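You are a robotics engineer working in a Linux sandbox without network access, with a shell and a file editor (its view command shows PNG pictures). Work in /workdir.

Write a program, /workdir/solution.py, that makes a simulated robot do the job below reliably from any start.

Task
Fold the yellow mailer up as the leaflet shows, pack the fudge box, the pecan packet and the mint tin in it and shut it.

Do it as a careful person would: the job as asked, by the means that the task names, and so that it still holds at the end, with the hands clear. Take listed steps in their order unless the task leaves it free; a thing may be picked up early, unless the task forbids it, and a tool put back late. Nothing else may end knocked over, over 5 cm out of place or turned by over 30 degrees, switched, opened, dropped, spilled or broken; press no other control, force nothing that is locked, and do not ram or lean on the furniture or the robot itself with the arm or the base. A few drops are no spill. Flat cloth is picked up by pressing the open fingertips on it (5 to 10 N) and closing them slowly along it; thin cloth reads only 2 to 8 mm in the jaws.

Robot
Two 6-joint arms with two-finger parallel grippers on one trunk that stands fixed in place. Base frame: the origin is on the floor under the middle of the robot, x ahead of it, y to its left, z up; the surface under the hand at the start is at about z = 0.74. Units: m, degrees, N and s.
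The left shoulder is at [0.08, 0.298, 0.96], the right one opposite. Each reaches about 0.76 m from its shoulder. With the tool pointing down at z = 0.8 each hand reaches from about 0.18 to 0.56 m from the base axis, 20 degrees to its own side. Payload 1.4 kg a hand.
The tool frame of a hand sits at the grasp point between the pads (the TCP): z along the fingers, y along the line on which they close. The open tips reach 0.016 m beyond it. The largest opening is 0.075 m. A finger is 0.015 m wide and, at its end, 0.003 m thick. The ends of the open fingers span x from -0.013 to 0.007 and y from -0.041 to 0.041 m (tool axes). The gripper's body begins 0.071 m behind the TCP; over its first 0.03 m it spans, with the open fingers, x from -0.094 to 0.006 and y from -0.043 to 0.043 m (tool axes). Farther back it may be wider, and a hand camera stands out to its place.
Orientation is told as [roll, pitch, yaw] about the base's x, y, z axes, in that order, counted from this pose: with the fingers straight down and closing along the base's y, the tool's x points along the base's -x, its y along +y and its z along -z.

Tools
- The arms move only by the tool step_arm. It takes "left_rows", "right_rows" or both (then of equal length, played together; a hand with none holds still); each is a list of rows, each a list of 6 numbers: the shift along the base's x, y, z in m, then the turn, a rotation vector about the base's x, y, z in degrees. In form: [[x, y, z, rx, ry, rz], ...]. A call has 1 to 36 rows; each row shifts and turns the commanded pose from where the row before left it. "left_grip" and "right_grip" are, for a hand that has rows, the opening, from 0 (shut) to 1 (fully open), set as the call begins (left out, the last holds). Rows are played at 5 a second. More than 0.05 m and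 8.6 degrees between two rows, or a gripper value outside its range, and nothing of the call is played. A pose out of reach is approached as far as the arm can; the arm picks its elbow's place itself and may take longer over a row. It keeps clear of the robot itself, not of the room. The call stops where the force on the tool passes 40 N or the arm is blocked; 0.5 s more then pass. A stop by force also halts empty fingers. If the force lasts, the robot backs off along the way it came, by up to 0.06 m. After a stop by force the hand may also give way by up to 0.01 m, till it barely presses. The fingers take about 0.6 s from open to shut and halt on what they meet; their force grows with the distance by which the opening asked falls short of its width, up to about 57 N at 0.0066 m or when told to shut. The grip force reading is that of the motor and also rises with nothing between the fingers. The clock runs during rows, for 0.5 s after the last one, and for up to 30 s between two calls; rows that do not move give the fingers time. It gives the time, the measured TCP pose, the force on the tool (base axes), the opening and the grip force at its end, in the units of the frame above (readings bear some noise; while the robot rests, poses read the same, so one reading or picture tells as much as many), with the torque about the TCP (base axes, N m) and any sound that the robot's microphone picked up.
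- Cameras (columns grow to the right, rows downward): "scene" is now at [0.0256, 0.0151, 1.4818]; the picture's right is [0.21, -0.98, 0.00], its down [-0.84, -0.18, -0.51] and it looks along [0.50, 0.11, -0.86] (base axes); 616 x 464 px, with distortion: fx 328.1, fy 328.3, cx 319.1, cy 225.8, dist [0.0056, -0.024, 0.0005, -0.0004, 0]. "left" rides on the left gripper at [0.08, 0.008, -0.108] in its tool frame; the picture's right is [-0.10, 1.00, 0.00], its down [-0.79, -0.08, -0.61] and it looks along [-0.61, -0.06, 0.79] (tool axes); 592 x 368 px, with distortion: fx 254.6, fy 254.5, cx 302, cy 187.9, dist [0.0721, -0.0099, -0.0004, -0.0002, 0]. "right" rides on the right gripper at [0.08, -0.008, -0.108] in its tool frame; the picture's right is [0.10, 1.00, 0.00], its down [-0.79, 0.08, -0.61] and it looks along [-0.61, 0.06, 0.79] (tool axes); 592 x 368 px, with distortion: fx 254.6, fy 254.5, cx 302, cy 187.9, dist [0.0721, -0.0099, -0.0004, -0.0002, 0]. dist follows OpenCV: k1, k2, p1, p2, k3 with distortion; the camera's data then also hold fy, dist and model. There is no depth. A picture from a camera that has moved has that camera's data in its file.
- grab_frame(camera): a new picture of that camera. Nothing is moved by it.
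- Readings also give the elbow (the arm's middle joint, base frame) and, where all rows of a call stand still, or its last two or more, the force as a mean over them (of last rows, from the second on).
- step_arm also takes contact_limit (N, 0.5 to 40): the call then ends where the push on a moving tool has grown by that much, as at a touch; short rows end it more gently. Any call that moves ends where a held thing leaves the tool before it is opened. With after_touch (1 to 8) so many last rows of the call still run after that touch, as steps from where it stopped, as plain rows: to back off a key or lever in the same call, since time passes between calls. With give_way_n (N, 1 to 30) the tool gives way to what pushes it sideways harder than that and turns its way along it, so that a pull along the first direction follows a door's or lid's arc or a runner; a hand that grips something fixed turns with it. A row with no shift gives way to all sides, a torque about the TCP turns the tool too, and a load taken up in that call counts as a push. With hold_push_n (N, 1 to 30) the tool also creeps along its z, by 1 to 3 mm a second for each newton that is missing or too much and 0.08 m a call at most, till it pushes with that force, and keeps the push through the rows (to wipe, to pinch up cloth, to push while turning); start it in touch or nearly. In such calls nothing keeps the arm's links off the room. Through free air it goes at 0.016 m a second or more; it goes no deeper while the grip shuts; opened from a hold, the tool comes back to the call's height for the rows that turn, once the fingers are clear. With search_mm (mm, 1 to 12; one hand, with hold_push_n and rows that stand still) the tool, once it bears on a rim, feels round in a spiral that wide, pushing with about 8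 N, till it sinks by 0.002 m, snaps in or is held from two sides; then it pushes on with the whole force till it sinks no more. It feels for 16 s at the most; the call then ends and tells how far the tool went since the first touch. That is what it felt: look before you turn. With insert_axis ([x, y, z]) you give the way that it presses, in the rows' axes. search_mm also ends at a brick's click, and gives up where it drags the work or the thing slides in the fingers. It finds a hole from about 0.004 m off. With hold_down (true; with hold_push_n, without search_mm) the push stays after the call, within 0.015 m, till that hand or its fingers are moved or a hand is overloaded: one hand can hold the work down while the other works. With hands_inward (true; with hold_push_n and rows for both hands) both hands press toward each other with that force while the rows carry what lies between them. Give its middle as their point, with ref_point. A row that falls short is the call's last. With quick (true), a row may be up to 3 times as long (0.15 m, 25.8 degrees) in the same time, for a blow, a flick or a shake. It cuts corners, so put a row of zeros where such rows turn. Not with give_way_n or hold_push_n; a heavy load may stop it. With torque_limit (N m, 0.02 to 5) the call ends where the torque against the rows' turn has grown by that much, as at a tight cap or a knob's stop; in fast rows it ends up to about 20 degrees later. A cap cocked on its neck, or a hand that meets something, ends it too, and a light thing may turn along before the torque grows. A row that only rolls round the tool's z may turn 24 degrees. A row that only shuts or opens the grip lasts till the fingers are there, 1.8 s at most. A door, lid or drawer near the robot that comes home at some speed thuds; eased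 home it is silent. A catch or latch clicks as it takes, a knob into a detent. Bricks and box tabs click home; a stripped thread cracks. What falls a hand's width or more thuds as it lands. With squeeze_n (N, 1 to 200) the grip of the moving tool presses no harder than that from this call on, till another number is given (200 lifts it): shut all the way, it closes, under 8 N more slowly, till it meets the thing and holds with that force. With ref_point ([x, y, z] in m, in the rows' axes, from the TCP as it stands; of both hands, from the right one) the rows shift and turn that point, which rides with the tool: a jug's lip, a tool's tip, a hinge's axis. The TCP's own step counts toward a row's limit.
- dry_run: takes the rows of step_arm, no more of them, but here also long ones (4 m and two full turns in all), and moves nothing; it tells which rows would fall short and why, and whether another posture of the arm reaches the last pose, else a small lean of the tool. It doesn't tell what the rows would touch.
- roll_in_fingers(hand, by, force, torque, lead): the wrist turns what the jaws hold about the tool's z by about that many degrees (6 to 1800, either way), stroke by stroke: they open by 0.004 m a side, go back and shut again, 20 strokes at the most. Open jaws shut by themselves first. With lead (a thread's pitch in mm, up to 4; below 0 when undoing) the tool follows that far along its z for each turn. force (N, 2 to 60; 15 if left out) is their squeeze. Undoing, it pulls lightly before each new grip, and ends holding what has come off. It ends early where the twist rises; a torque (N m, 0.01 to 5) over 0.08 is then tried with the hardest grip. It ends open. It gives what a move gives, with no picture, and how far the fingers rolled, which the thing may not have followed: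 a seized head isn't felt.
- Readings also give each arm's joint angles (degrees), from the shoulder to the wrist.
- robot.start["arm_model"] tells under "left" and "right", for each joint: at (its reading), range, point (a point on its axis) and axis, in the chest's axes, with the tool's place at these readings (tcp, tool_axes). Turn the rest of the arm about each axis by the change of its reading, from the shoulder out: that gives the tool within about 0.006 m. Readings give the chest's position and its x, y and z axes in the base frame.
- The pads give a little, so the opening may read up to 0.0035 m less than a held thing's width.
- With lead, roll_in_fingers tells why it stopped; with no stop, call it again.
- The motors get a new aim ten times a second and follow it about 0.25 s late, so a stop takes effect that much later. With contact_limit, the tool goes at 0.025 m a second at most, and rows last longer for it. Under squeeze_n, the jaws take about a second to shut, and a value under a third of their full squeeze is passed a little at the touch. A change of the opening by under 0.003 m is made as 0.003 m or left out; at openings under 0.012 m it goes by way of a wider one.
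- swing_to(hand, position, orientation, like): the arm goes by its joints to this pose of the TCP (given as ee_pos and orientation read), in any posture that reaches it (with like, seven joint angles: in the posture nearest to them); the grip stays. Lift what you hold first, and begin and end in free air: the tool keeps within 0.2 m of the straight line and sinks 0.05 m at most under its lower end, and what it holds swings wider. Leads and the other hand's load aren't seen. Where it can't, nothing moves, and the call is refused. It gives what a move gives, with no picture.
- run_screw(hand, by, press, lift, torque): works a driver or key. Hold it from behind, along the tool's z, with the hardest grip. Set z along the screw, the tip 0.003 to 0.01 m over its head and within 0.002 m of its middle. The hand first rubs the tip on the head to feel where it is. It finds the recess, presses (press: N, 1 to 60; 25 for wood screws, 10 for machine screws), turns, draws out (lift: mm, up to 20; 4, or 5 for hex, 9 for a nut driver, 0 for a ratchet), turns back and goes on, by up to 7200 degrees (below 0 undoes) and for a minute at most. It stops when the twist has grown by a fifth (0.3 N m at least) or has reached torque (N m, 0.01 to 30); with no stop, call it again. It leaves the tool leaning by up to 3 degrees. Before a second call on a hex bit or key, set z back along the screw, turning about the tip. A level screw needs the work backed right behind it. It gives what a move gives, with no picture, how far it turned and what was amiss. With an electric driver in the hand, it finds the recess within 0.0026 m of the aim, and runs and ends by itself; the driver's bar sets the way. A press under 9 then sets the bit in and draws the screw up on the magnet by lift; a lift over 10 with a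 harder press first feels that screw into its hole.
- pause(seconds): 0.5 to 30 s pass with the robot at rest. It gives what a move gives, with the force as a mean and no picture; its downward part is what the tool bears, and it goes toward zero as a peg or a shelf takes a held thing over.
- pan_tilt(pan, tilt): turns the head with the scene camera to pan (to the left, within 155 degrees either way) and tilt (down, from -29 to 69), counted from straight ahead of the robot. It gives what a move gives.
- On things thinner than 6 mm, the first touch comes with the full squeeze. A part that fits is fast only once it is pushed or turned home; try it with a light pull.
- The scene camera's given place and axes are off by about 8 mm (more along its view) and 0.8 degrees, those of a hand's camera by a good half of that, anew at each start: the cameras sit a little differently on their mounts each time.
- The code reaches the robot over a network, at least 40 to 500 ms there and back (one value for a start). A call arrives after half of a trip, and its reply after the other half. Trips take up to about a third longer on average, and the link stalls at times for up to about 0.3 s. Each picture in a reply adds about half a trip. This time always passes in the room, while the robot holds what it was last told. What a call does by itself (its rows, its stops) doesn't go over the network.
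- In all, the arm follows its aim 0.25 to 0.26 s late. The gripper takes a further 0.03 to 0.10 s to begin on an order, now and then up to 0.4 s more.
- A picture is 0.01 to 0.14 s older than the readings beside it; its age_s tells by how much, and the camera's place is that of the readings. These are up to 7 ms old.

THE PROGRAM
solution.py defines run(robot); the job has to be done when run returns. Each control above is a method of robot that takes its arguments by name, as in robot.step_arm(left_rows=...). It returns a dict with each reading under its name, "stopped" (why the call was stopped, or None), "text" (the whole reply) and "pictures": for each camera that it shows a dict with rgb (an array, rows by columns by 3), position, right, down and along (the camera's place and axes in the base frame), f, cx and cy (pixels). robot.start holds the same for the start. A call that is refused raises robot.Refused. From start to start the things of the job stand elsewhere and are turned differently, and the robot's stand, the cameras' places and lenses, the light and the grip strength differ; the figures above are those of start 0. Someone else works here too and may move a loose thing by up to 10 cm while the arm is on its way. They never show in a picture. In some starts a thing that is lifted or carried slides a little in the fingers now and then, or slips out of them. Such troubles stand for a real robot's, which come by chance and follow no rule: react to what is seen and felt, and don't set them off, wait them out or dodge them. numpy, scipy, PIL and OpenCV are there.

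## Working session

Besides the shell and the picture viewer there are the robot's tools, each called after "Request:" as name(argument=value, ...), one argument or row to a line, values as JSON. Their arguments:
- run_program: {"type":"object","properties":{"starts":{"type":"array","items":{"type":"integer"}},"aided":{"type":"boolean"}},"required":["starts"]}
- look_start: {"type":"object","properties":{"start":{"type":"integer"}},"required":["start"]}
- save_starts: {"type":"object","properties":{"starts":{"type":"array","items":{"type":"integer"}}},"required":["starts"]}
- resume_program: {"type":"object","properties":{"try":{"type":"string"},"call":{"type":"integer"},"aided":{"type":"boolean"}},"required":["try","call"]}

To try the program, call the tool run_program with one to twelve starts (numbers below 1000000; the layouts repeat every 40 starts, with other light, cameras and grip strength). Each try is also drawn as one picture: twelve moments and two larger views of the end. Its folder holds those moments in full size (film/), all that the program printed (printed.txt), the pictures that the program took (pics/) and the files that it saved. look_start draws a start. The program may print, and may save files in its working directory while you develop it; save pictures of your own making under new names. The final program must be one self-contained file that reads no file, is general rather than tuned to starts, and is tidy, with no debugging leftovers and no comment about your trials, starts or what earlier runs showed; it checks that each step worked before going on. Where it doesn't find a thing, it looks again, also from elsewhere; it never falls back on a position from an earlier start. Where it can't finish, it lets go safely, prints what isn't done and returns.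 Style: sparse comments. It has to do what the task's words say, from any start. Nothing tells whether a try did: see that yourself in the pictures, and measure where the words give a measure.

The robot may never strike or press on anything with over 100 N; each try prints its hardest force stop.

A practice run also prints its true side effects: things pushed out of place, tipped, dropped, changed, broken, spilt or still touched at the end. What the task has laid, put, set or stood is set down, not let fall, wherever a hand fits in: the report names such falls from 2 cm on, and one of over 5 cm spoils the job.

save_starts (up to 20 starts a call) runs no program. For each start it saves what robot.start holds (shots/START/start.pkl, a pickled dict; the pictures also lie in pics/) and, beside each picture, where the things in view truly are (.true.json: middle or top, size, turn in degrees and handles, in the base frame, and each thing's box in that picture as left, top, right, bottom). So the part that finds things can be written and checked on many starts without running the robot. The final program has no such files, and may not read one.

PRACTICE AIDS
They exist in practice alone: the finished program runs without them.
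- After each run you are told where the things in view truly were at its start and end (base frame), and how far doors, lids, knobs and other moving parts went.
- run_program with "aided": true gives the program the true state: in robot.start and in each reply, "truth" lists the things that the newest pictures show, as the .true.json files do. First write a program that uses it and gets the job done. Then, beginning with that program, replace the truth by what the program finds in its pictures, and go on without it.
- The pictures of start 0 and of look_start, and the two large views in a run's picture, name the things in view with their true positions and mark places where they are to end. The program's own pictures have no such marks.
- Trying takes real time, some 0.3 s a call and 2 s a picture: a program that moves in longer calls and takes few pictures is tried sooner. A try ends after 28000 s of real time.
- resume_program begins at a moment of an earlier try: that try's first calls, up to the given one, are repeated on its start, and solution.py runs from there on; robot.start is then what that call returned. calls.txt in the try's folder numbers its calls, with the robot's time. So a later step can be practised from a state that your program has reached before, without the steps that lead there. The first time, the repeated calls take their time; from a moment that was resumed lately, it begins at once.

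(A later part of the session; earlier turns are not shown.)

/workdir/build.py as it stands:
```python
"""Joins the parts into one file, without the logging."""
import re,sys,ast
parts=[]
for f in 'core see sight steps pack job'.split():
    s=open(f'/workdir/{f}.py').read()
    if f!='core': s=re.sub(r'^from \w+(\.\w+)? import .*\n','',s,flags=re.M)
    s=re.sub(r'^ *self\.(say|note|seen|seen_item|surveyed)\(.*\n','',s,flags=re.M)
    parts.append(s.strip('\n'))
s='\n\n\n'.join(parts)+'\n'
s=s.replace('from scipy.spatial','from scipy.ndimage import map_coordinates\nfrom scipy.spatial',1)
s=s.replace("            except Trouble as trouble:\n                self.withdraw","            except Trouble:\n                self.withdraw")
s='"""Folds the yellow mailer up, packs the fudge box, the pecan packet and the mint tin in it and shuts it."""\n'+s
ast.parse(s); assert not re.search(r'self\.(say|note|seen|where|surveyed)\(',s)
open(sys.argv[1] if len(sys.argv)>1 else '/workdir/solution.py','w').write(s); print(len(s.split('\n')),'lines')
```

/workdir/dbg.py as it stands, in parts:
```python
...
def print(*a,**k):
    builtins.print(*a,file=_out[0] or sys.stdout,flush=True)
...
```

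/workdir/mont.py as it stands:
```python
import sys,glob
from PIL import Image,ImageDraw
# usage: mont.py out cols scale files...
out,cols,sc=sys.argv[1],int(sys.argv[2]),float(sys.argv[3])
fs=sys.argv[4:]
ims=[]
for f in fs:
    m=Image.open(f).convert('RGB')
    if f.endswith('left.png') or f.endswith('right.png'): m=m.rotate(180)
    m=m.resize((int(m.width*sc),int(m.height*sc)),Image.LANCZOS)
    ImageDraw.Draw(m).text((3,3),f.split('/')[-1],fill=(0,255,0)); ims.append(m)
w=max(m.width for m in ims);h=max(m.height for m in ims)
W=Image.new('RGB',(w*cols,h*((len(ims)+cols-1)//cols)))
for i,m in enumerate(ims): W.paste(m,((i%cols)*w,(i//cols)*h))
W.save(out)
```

```bash
cd /workdir; ls -d runs/12*; cat runs/120_start41/dbg.txt | cut -c1-190; head -c 300 solution.py; ls runs/120_start41/pics | grep png | tr '\n' ' '
```

```text
runs/120_start41
resumed ('118_start41', 397)
[398] item pecan packet 2.28 [0.36 0.37] 160 err[ 3. -4.] 0 tilt 0
[402] item pecan packet 2.06 [0.356 0.378] 158 err[-1.  4.] -2 tilt 0
[403] follow [-2  3  3] l[-386 -118 40] e[-2 3 3] F[0 1 2] w74.8/0  | M[0.458, 0.0, 0.741] y-90 t0 F=89 B=89 lfe=90 lbe=90 lo=89.6 lt=92.1 li=87.3 lw=-4 
[404] follow [ 2 -1  0] l[-388 -109 35] e[0 1 2] F[0 -1 1] w74.8/0  | M[0.458, 0.0, 0.741] y-90 t0 F=89 B=89 lfe=90 lbe=90 lo=89.6 lt=92.1 li=87.3 lw=-4 
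[405] follow [1 1 0] l[-385 -107 28] e[0 2 2] F[0 0 0] w74.8/0  | M[0.458, 0.0, 0.741] y-90 t0 F=89 B=89 lfe=90 lbe=90 lo=89.6 lt=92.1 li=87.3 lw=-4 
[406] follow [ 0  0 -1] l[-381 -95 10] e[1 2 1] F[0 -2 2] w74.8/0  | M[0.458, 0.0, 0.741] y-90 t0 F=89 B=89 lfe=90 lbe=90 lo=89.6 lt=92.1 li=87.3 lw=-4 
[407] grip l[-382 -91 11] e[2 -2 0] F[0 -1 0] w49.0/14  | M[0.458, 0.0, 0.741] y-90 t0 F=89 B=89 lfe=90 lbe=90 lo=89.6 lt=92.1 li=87.3 lw=-4 
[409] see q0.94 err(-0.1,0.6,-0.6) moved 0/0  | M[0.458, 0.0, 0.741] y-90 t0 F=89 B=89 lfe=90 lbe=90 lo=89.6 lt=92.1 li=87.3 lw=-4 
[413] set l[-134 -21 10] e[2 -2 -3] F[-1 0 6] w49.0/15  | M[0.464, -0.011, 0.741] y-88 t0 F=89 B=89 lfe=90 rfe=90 lbe=90 lo=89.6 lt=91.4 li=87.9 ri=86.4 lw=-4 
[417] see q0.93 err(0.3,0.6,-0.6) moved 21/4  | M[0.467, -0.018, 0.741] y-86 t0 
[417] 800s STEP pack pecan packet 20.7
[418] item pecan packet -0.00 [ 0.431 -0.083] 0 err[   6. -208.] -1 tilt 0
[419] item pecan packet 2.04 [0.426 0.124] 0 err[ 1. -1.] -1 tilt 0
[423] pinched r[91 -24 47] e[-1 2 1] F[1 0 4] w9.3/18  | M[0.468, -0.017, 0.742] y-86 t0 F=89 B=89 lfe=90 rfe=90 lt=91.2 li=88.1 ro=89.6 rt=93.2 ri=87.2 
[424] holds r[89 -25 45] e[1 4 3] F[-1 0 12] w9.3/18  | M[0.468, -0.017, 0.741] y-86 t0 F=89 B=89 lfe=90 rfe=90 lt=91.2 li=88.1 ro=89.7 rt=93.2 ri=87.2 
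[431] see q0.94 err(0.1,-0.4,-0.4) moved 4/0  | M[0.464, -0.112, 0.741] y-89 t0 F=89 rfe=90 ro=89.6 rt=92.1 ri=87.2 
[435] item pecan packet 2.62 [0.423 0.13 ] 182 err[-2.  5.] 1 tilt 0
[436] follow [ 0  1 -2] l[-247 -29 48] e[0 1 -2] F[0 2 1] w74.9/0  | M[0.464, -0.112, 0.741] y-89 t0 F=89 B=89 lfe=90 lbe=90 lo=89.6 lt=91.2 li=88.1 ri=87.2 lw=-4 
[437] follow [ 0 -1  1] l[-247 -27 35] e[0 -1 -1] F[0 0 0] w74.9/0  | M[0.464, -0.112, 0.741] y-89 t0 F=89 B=89 lfe=90 lbe=90 lo=89.6 lt=91.2 li=88.1 ri=87.2 lw=-4 
[438] follow [1 0 0] l[-248 -28 28] e[1 0 -1] F[0 0 0] w74.9/0  | M[0.464, -0.112, 0.741] y-89 t0 F=89 B=89 lfe=90 lbe=90 lo=89.6 lt=91.2 li=88.1 ri=87.2 lw=-4 
[439] follow [1 0 0] l[-248 -29 6] e[1 0 -1] F[0 0 1] w74.9/0  | M[0.464, -0.112, 0.741] y-89 t0 F=89 B=89 lfe=90 lbe=90 lo=89.6 lt=91.2 li=88.1 ri=87.2 lw=-4 
[440] grip l[-247 -29 4] e[1 0 1] F[0 -1 4] w49.6/10  | M[0.464, -0.112, 0.741] y-89 t0 F=89 B=89 lfe=90 lbe=90 lo=89.6 lt=91.2 li=88.1 ri=87.2 lw=-4 
[443] set l[-380 -77 4] e[3 2 0] F[1 -1 4] w49.6/10  | M[0.464, -0.112, 0.741] y-89 t0 F=89 B=89 lfe=90 rfe=90 lbe=90 lo=89.6 lt=91.2 li=88.1 rt=92.1 lw=-4 
[447] see q0.94 err(-0.2,-0.4,-0.3) moved 0/0  | M[0.464, -0.112, 0.741] y-89 t0 F=89 rfe=90 ro=89.6 rt=92.1 ri=87.2 
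[448] item pecan packet 2.41 [0.378 0.253] 134 err[ 1. -3.] 0 tilt 0
[452] pinched r[88 -23 47] e[2 2 1] F[-1 0 3] w8.9/35  | M[0.465, -0.108, 0.741] y-89 t0 F=89 B=89 lfe=90 rfe=90 lt=91.2 li=88.1 ro=89.6 rt=92.2 ri=88.2 
[453] holds r[88 -25 45] e[2 3 3] F[0 0 12] w8.9/35  | M[0.465, -0.108, 0.742] y-89 t0 F=89 B=89 lfe=90 rfe=90 lt=91.2 li=88.2 ro=89.6 rt=92.2 ri=88.2 
[460] see q0.94 err(-0.4,-0.3,-0.3) moved 3/-0  | M[0.462, 0.007, 0.741] y-90 t0 
[464] item pecan packet 2.24 [0.374 0.259] 134 err[-3.  3.] 0 tilt 0
[465] follow [0 3 2] l[-269 -96 41] e[0 3 2] F[-1 0 1] w74.6/0  | M[0.462, 0.007, 0.741] y-90 t0 F=89 B=89 lfe=90 rfe=90 lbe=90 lo=89.6 lt=91.2 li=88.2 lw=-4 
[466] follow [ 2 -2  0] l[-268 -87 35] e[2 1 1] F[-1 -2 1] w74.6/0  | M[0.462, 0.007, 0.741] y-90 t0 F=89 B=89 lfe=90 rfe=90 lbe=90 lo=89.6 lt=91.2 li=88.2 lw=-4 
[467] follow [ 0 -2 -2] l[-263 -84 30] e[2 -1 -1] F[-1 1 2] w74.6/0  | M[0.462, 0.007, 0.741] y-90 t0 F=89 B=89 lfe=90 rfe=90 lbe=90 lo=89.6 lt=91.2 li=88.2 lw=-4 
[468] follow [0 4 1] l[-254 -81 9] e[2 3 1] F[0 -2 1] w74.6/0  | M[0.462, 0.007, 0.741] y-90 t0 F=89 B=89 lfe=90 rfe=90 lbe=90 lo=89.6 lt=91.2 li=88.2 lw=-4 
[469] grip l[-254 -75 11] e[2 -3 -1] F[0 -1 1] w49.0/14  | M[0.462, 0.007, 0.741] y-90 t0 F=89 B=89 lfe=90 rfe=90 lbe=90 lo=89.6 lt=91.2 li=88.2 lw=-4 
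[471] see q0.94 err(-0.1,-0.3,-0.2) moved 0/0  | M[0.462, 0.007, 0.741] y-90 t0 F=89 B=89 lfe=90 rfe=90 lbe=90 lo=89.6 lt=91.2 li=88.2 lw=-4 
[474] over l[0 9 87] e[0 1 0] F[-2 -2 -1] w49.0/14  | M[0.462, 0.007, 0.741] y-90 t0 F=89 B=89 rfe=90 lt=91.2 li=88.2 ro=89.6 rt=91.2 ri=88.2 
[475] set l[0 12 32] e[0 3 -4] F[-1 -3 5] w49.0/14  | M[0.462, 0.007, 0.742] y-90 t0 F=89 B=89 rfe=90 lbe=90 lo=89.6 lt=91.2 li=88.2 ro=89.6 rt=91.2 ri=88.2 L=-1 
[479] see q0.91 err(-0.1,-0.0,-0.4) moved 0/-0  | M[0.462, 0.007, 0.741] y-90 t0 
[480] item pecan packet 2.20 [ 0.46  -0.004] 0 err[0. 0.] 2 tilt 0
[480] item pecan packet 2.15 [ 0.473 -0.004] -2 err[13. -0.] 0 tilt 0
[480] 906s END 09:35:53 09:37:58
import sys; sys.path.insert(0,'/workdir')
from dbg import *
from job import *
class B(Dbg,Job):
    def go(self):
        name=[n for n in ITEMS if n in self.items][0]
        floor=dict(zip(ITEMS,(2.7,20.7,37.7)))[name]
        self.make_ready(name)
        plan=self.plan_grasp(name,[LEAN]); hand=p448_scene.png 449_scene.png 453_left.png 460_scene.png 468_scene.png 469_scene.png 470_scene.png 482_scene.png 486_left.png 498_scene.png 499_scene.png 511_scene.png 515_left.png 522_scene.png 530_scene.png 531_scene.png 
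```

View /workdir/runs/120_start41/film.png

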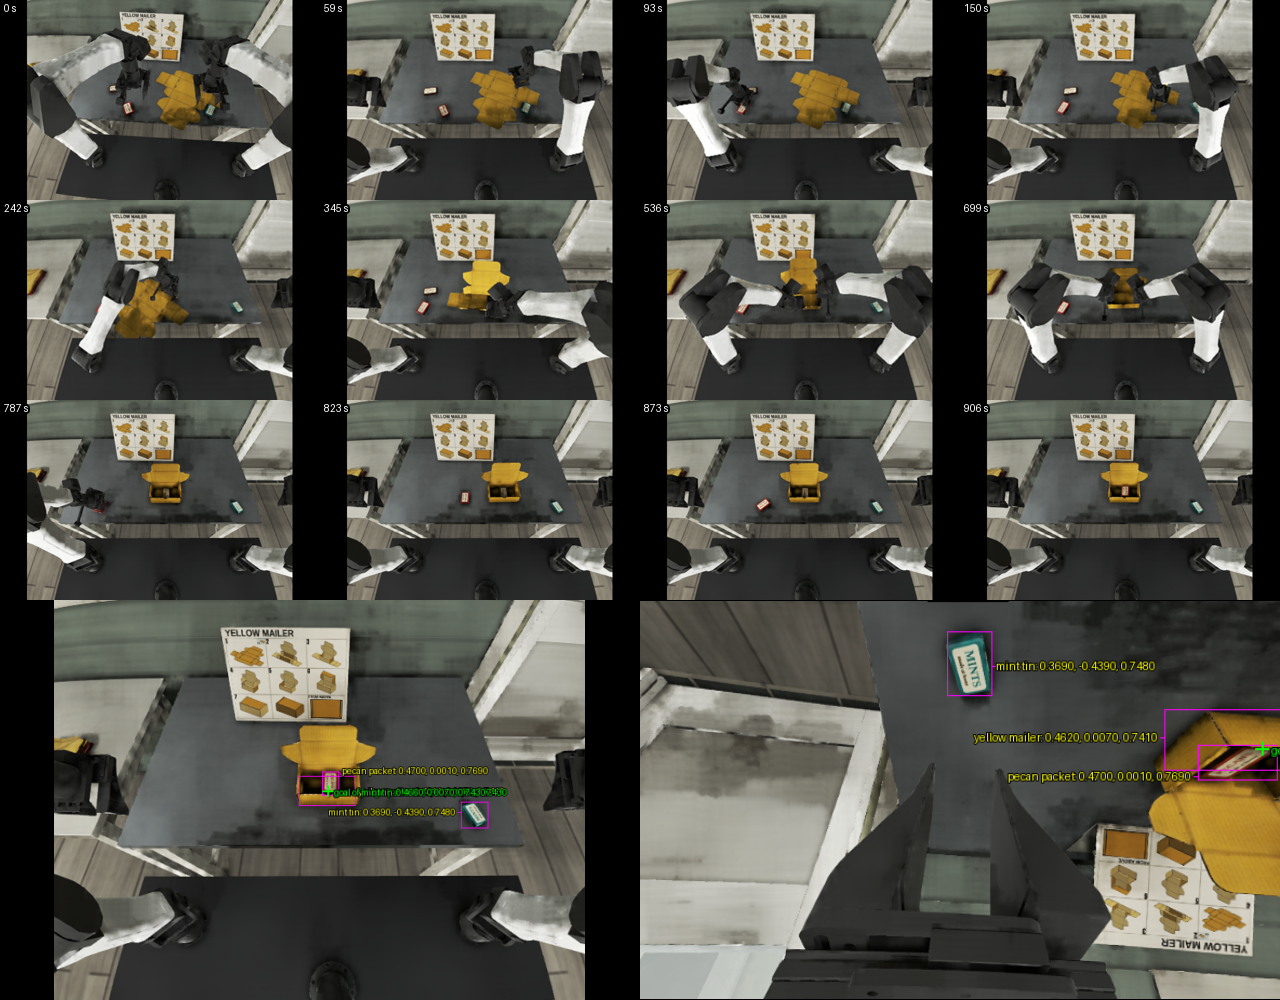

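Request:
resume_program(
  try="118_start42",
  call=429,
  aided=true,
)

```text
start 42: the program ran to its end; ended at 875 s after 83 calls; force stops 0; side effects: none; picture: runs/121_start42/film.png
truly, at the start (base frame, m): yellow mailer middle [0.411, 0.076, 0.741], turned -160.0 degrees; fudge box middle [0.262, 0.341, 0.749], turned 42.0 degrees; yellow mailer inside top [0.412, 0.072, 0.743], turned -160.0 degrees; pecan packet middle [0.434, 0.341, 0.748], turned 17.0 degrees; mint tin middle [0.365, -0.325, 0.748], turned 91.0 degrees; yellow mailer right back ear middle [0.332, -0.042, 0.741], turned to 0.0 degrees (shut 90.0, open 0.0); yellow mailer right wall top middle [0.258, 0.022, 0.741], turned to 0.0 degrees (shut 90.0, open 0.0); yellow mailer right outer wall middle [0.292, 0.034, 0.741], turned to -0.0 degrees (shut 90.0, open 0.0); yellow mailer right inner wall middle [0.225, 0.01, 0.741], turned to 0.0 degrees (shut 90.0, open 0.0); yellow mailer front wall middle [0.382, 0.157, 0.741], turned to 0.0 degrees (shut 90.0, open 0.0); yellow mailer right front ear middle [0.275, 0.118, 0.741], turned to -0.0 degrees (shut 90.0, open 0.0); yellow mailer right lid wing middle [0.368, -0.121, 0.741], turned to 0.0 degrees (shut 90.0, open 0.0); yellow mailer back wall middle [0.44, -0.006, 0.741], turned to -0.0 degrees (shut 90.0, open 0.0); yellow mailer left front ear middle [0.489, 0.194, 0.741], turned to -0.0 degrees (shut 90.0, open 0.0); yellow mailer lid middle [0.468, -0.086, 0.741], turned to -0.0 degrees (shut 90.0, open 0.0); yellow mailer left outer wall middle [0.529, 0.118, 0.741], turned to -0.0 degrees (shut 90.0, open 0.0)
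truly, at the end (base frame, m): yellow mailer middle [0.467, 0.008, 0.741], turned -88.0 degrees; fudge box middle [0.467, 0.005, 0.752], turned 0.0 degrees; yellow mailer inside top [0.471, 0.008, 0.743], turned -88.0 degrees; pecan packet middle [0.469, 0.004, 0.769], turned 2.0 degrees; mint tin middle [0.468, 0.013, 0.786], turned -178.0 degrees
truly, parts that move: yellow mailer right back ear turns from 90 (shut) to 0 (open) degrees: 0 at the start, -5.2 to 146.6 on the way, 89.5 at the end; yellow mailer right wall top turns from 90 (shut) to 0 (open) degrees: 0 at the start, -1.9 to 99 on the way, 91.9 at the end; yellow mailer right outer wall turns from 90 (shut) to 0 (open) degrees: -0 at the start, -2.1 to 90.4 on the way, 89.6 at the end; yellow mailer right inner wall turns from 90 (shut) to 0 (open) degrees: 0 at the start, 0 to 111.6 on the way, 87.4 at the end; yellow mailer front wall turns from 90 (shut) to 0 (open) degrees: 0 at the start, 0 to 140.7 on the way, 89.4 at the end; yellow mailer right front ear turns from 90 (shut) to 0 (open) degrees: -0 at the start, -5.8 to 147.8 on the way, 89.5 at the end; yellow mailer right lid wing turns from 90 (shut) to 0 (open) degrees: 0 at the start, -0.5 to 0.8 on the way, -0.5 at the end; yellow mailer back wall turns from 90 (shut) to 0 (open) degrees: -0 at the start, -0.2 to 140.1 on the way, 89.8 at the end
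DIGEST
[512] 874s END 09:59:59 10:01:54 | M[0.467, 0.008, 0.741] y-88 t0
```

```bash
cd /workdir; grep -E "STEP|TROUBLE|item|END|FAILED" runs/121_start42/dbg.txt | cut -c1-150; python3 mont.py tmp/m.png 3 0.5 runs/119_start1008/film.png runs/119_start1039/film.png runs/119_start1025/film.png runs/119_start1011/film.png runs/119_start1014/film.png runs/119_start1004/film.png
```

```text
[430] item mint tin 2.12 [ 0.334 -0.379] 46 err[ 4. -2.] 0 tilt 0
[434] item mint tin 2.03 [ 0.339 -0.376] 226 err[9. 1.] 0 tilt 0
[449] 777s STEP pack mint tin 37.7
[450] item mint tin -0.00 [ 0.427 -0.051] 0 err[-19.  91.] 0 tilt 0
[451] item mint tin 2.37 [ 0.449 -0.141] 0 err[3. 0.] 0 tilt 0
[467] item mint tin 2.50 [ 0.451 -0.144] 178 err[ 5. -3.] -2 tilt 0
[480] item mint tin 2.39 [ 0.454 -0.28 ] 20 err[ 3. -1.] -2 tilt 0
[496] item mint tin 2.07 [ 0.458 -0.282] 200 err[ 7. -3.] -2 tilt 0
[512] item mint tin 1.93 [0.452 0.003] 0 err[2. 1.] -2 tilt 0
[512] item mint tin 1.75 [0.476 0.002] 2 err[26.  0.] 0 tilt 0
[512] 874s END 09:59:59 10:01:54
```

View /workdir/tmp/m.png

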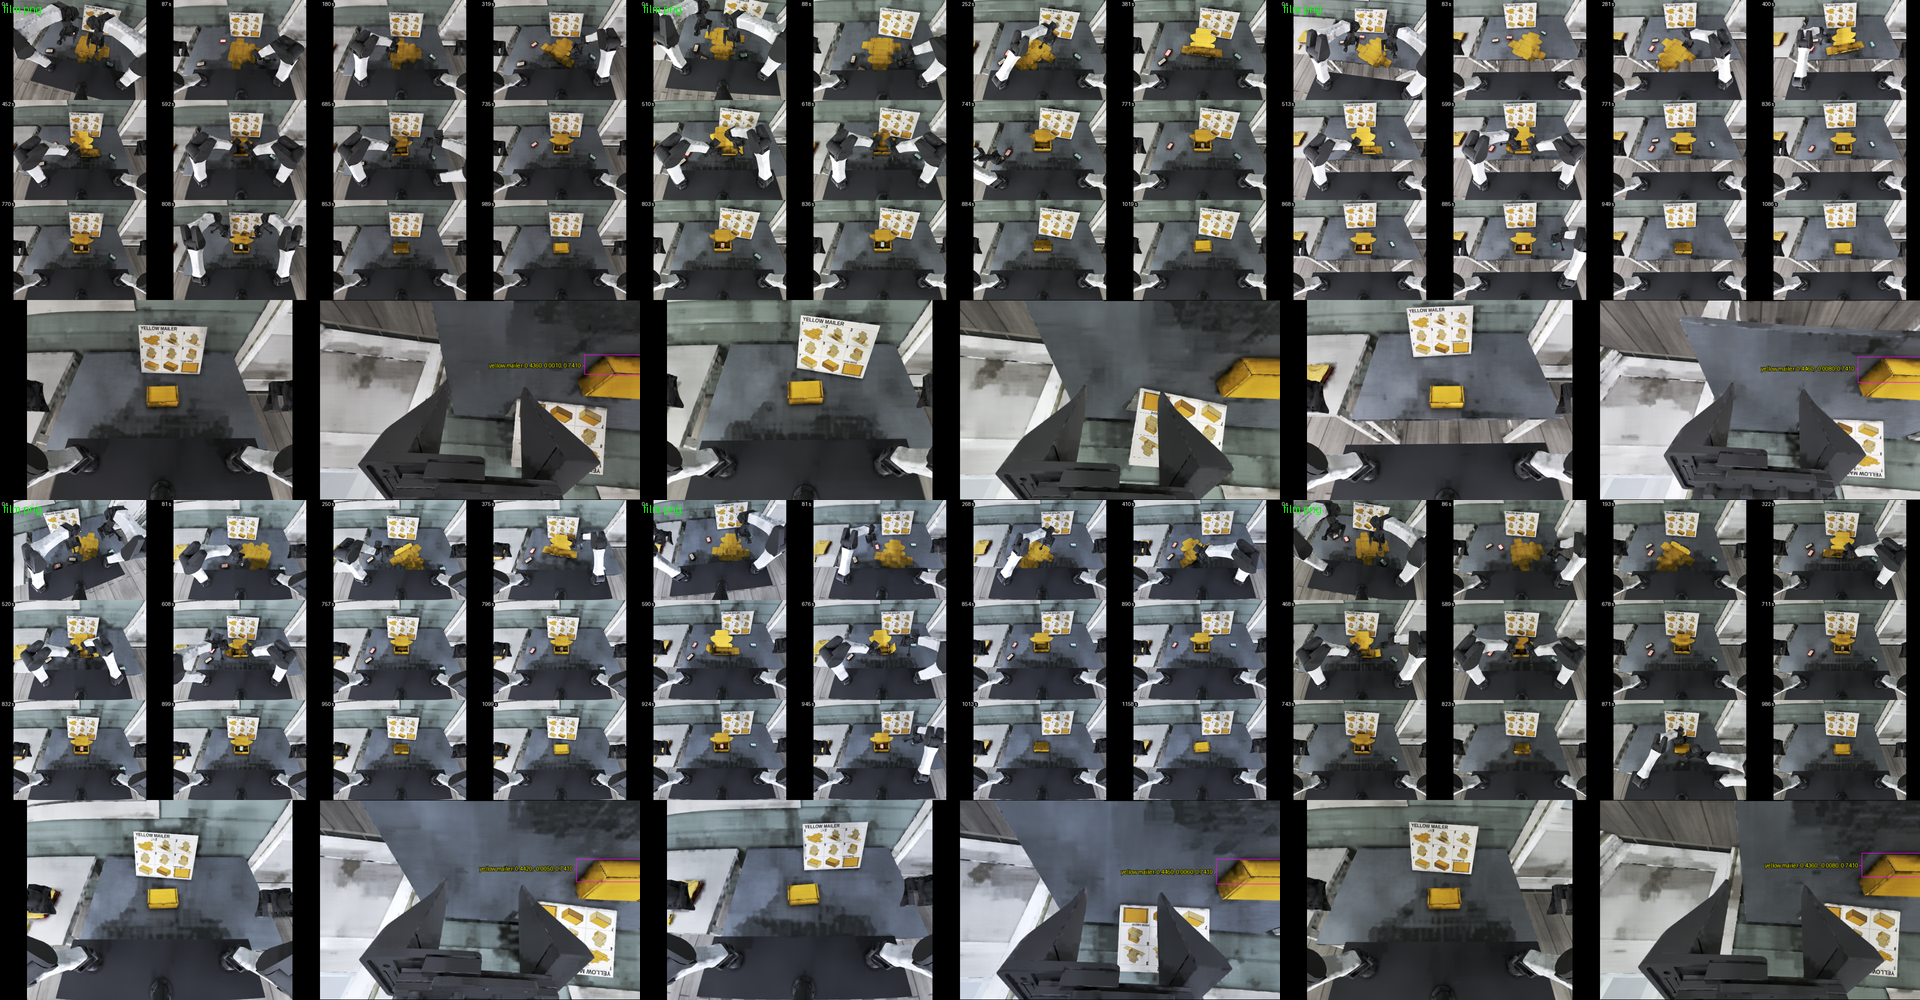

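```bash
cd /workdir; python3 build.py; wc -l solution.py; diff tmp/final_119.py solution.py; python3 -c "
import ast,re
s=open('solution.py').read(); ast.parse(s)
print([l for l in s.split('\n') if re.search(r'open\(|pickle|truth|seen_item|self\.say|self\.note|#',l)])
print([l for l in s.split('\n') if l.startswith(('import','from'))])"; cp solution.py tmp/final_122.py
```

```text
1824 lines
1823 solution.py
804a805
> STATION = .45, 0
1391c1392
<         if self.holder or abs(x - .45) > .015 or abs(y) > .025 or abs(yaw) > 7:
---
>         if self.holder or abs(x - STATION[0]) > .015 or abs(y) > .025 or abs(yaw) > 7:
1397c1398
<     def slide(self, hand):
---
>     def slide(self, hand, y=0):
1401c1402
<         self.carry(hand, lambda: grip, [self.lay(), (.45, 0, 0)])
---
>         self.carry(hand, lambda: grip, [self.lay(), (STATION[0], y, 0)])
1425a1427,1434
>     def loose(self, view, name):
>         """The middle of the item's underside and its turn, if the view shows it on the table outside the box."""
>         _, middle, yaw = find_item(view, name, (.47, 0), (340, 620), range(0, 180, 12), 3)
>         fits = {other: find_item(view, other, middle, 6, yaw + np.arange(-10, 11, 2), 1) for other in ITEMS}
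>         outside = (abs((middle - self.t) @ self.R)[:2] > (.1, .06)).any()
>         if outside and fits[name][0] >= max(1.15, *[fit[0] for fit in fits.values()]):
>             return fits[name][1:]
> 
1427,1428c1436
<         """Where these items lie on the table: the middle of the underside and the turn."""
<         found = {}
---
>         found = dict.fromkeys(names)
1430,1435c1438,1439
<             for name in set(names) - set(found):
<                 _, middle, yaw = find_item(view, name, (.47, 0), (340, 620), range(0, 180, 12), 3)
<                 fits = {other: find_item(view, other, middle, 6, yaw + np.arange(-10, 11, 2), 1) for other in ITEMS}
<                 if fits[name][0] >= max(1.15, *[fit[0] for fit in fits.values()]):
<                     found[name] = fits[name][1:]
<             if len(found) == len(names):
---
>             found = {name: place or self.loose(view, name) for name, place in found.items()}
>             if all(found.values()):
1438c1442
<         raise Trouble(f'the {min(set(names) - set(found))} is not in sight')
---
>         raise Trouble(f'the {next(name for name in names if not found[name])} is not in sight')
1491c1495
<             return np.linalg.norm(middle - self.t) - .25
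---
>             return min(np.linalg.norm(middle[:2] - box) for box in (self.t[:2], STATION)) - .25
1552c1556,1558
<         return fit[0] > .2 and (view.sample(view.share, centre) < .42).mean() > .25
---
>         if fit[0] < .2 or (view.sample(view.share, centre) < .42).mean() < .25:
>             return False
>         return floor < 10 or not any(self.loose(other, name) for other in ([view] if fit[0] > 1.1 else self.views()))
1554c1560,1561
<     def lay_in(self, name, floor):
---
>     def make_ready(self, name):
>         """Sees to it that the item lies where it can be taken with the lean that the box needs."""
1555a1563,1567
>         off = self.items[name][0] - self.t
>         if np.linalg.norm(off) < .19:
>             hand = RIGHT if off[1] > 0 else LEFT
>             self.hold_side(hand)
>             self.slide(hand, -SIGN[hand] * .12)
1557a1570
>             self.locate()
1558a1572,1573
> 
>     def lay_in(self, name, floor):
1581a1597
>             self.make_ready(name)
['        self.note_backdrop(scene, foot)']
['import re', 'from contextlib import suppress', 'from copy import copy', 'from itertools import product', 'import cv2', 'import numpy as np', 'from scipy.ndimage import map_coordinates', 'from scipy.spatial.transform import Rotation']
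```

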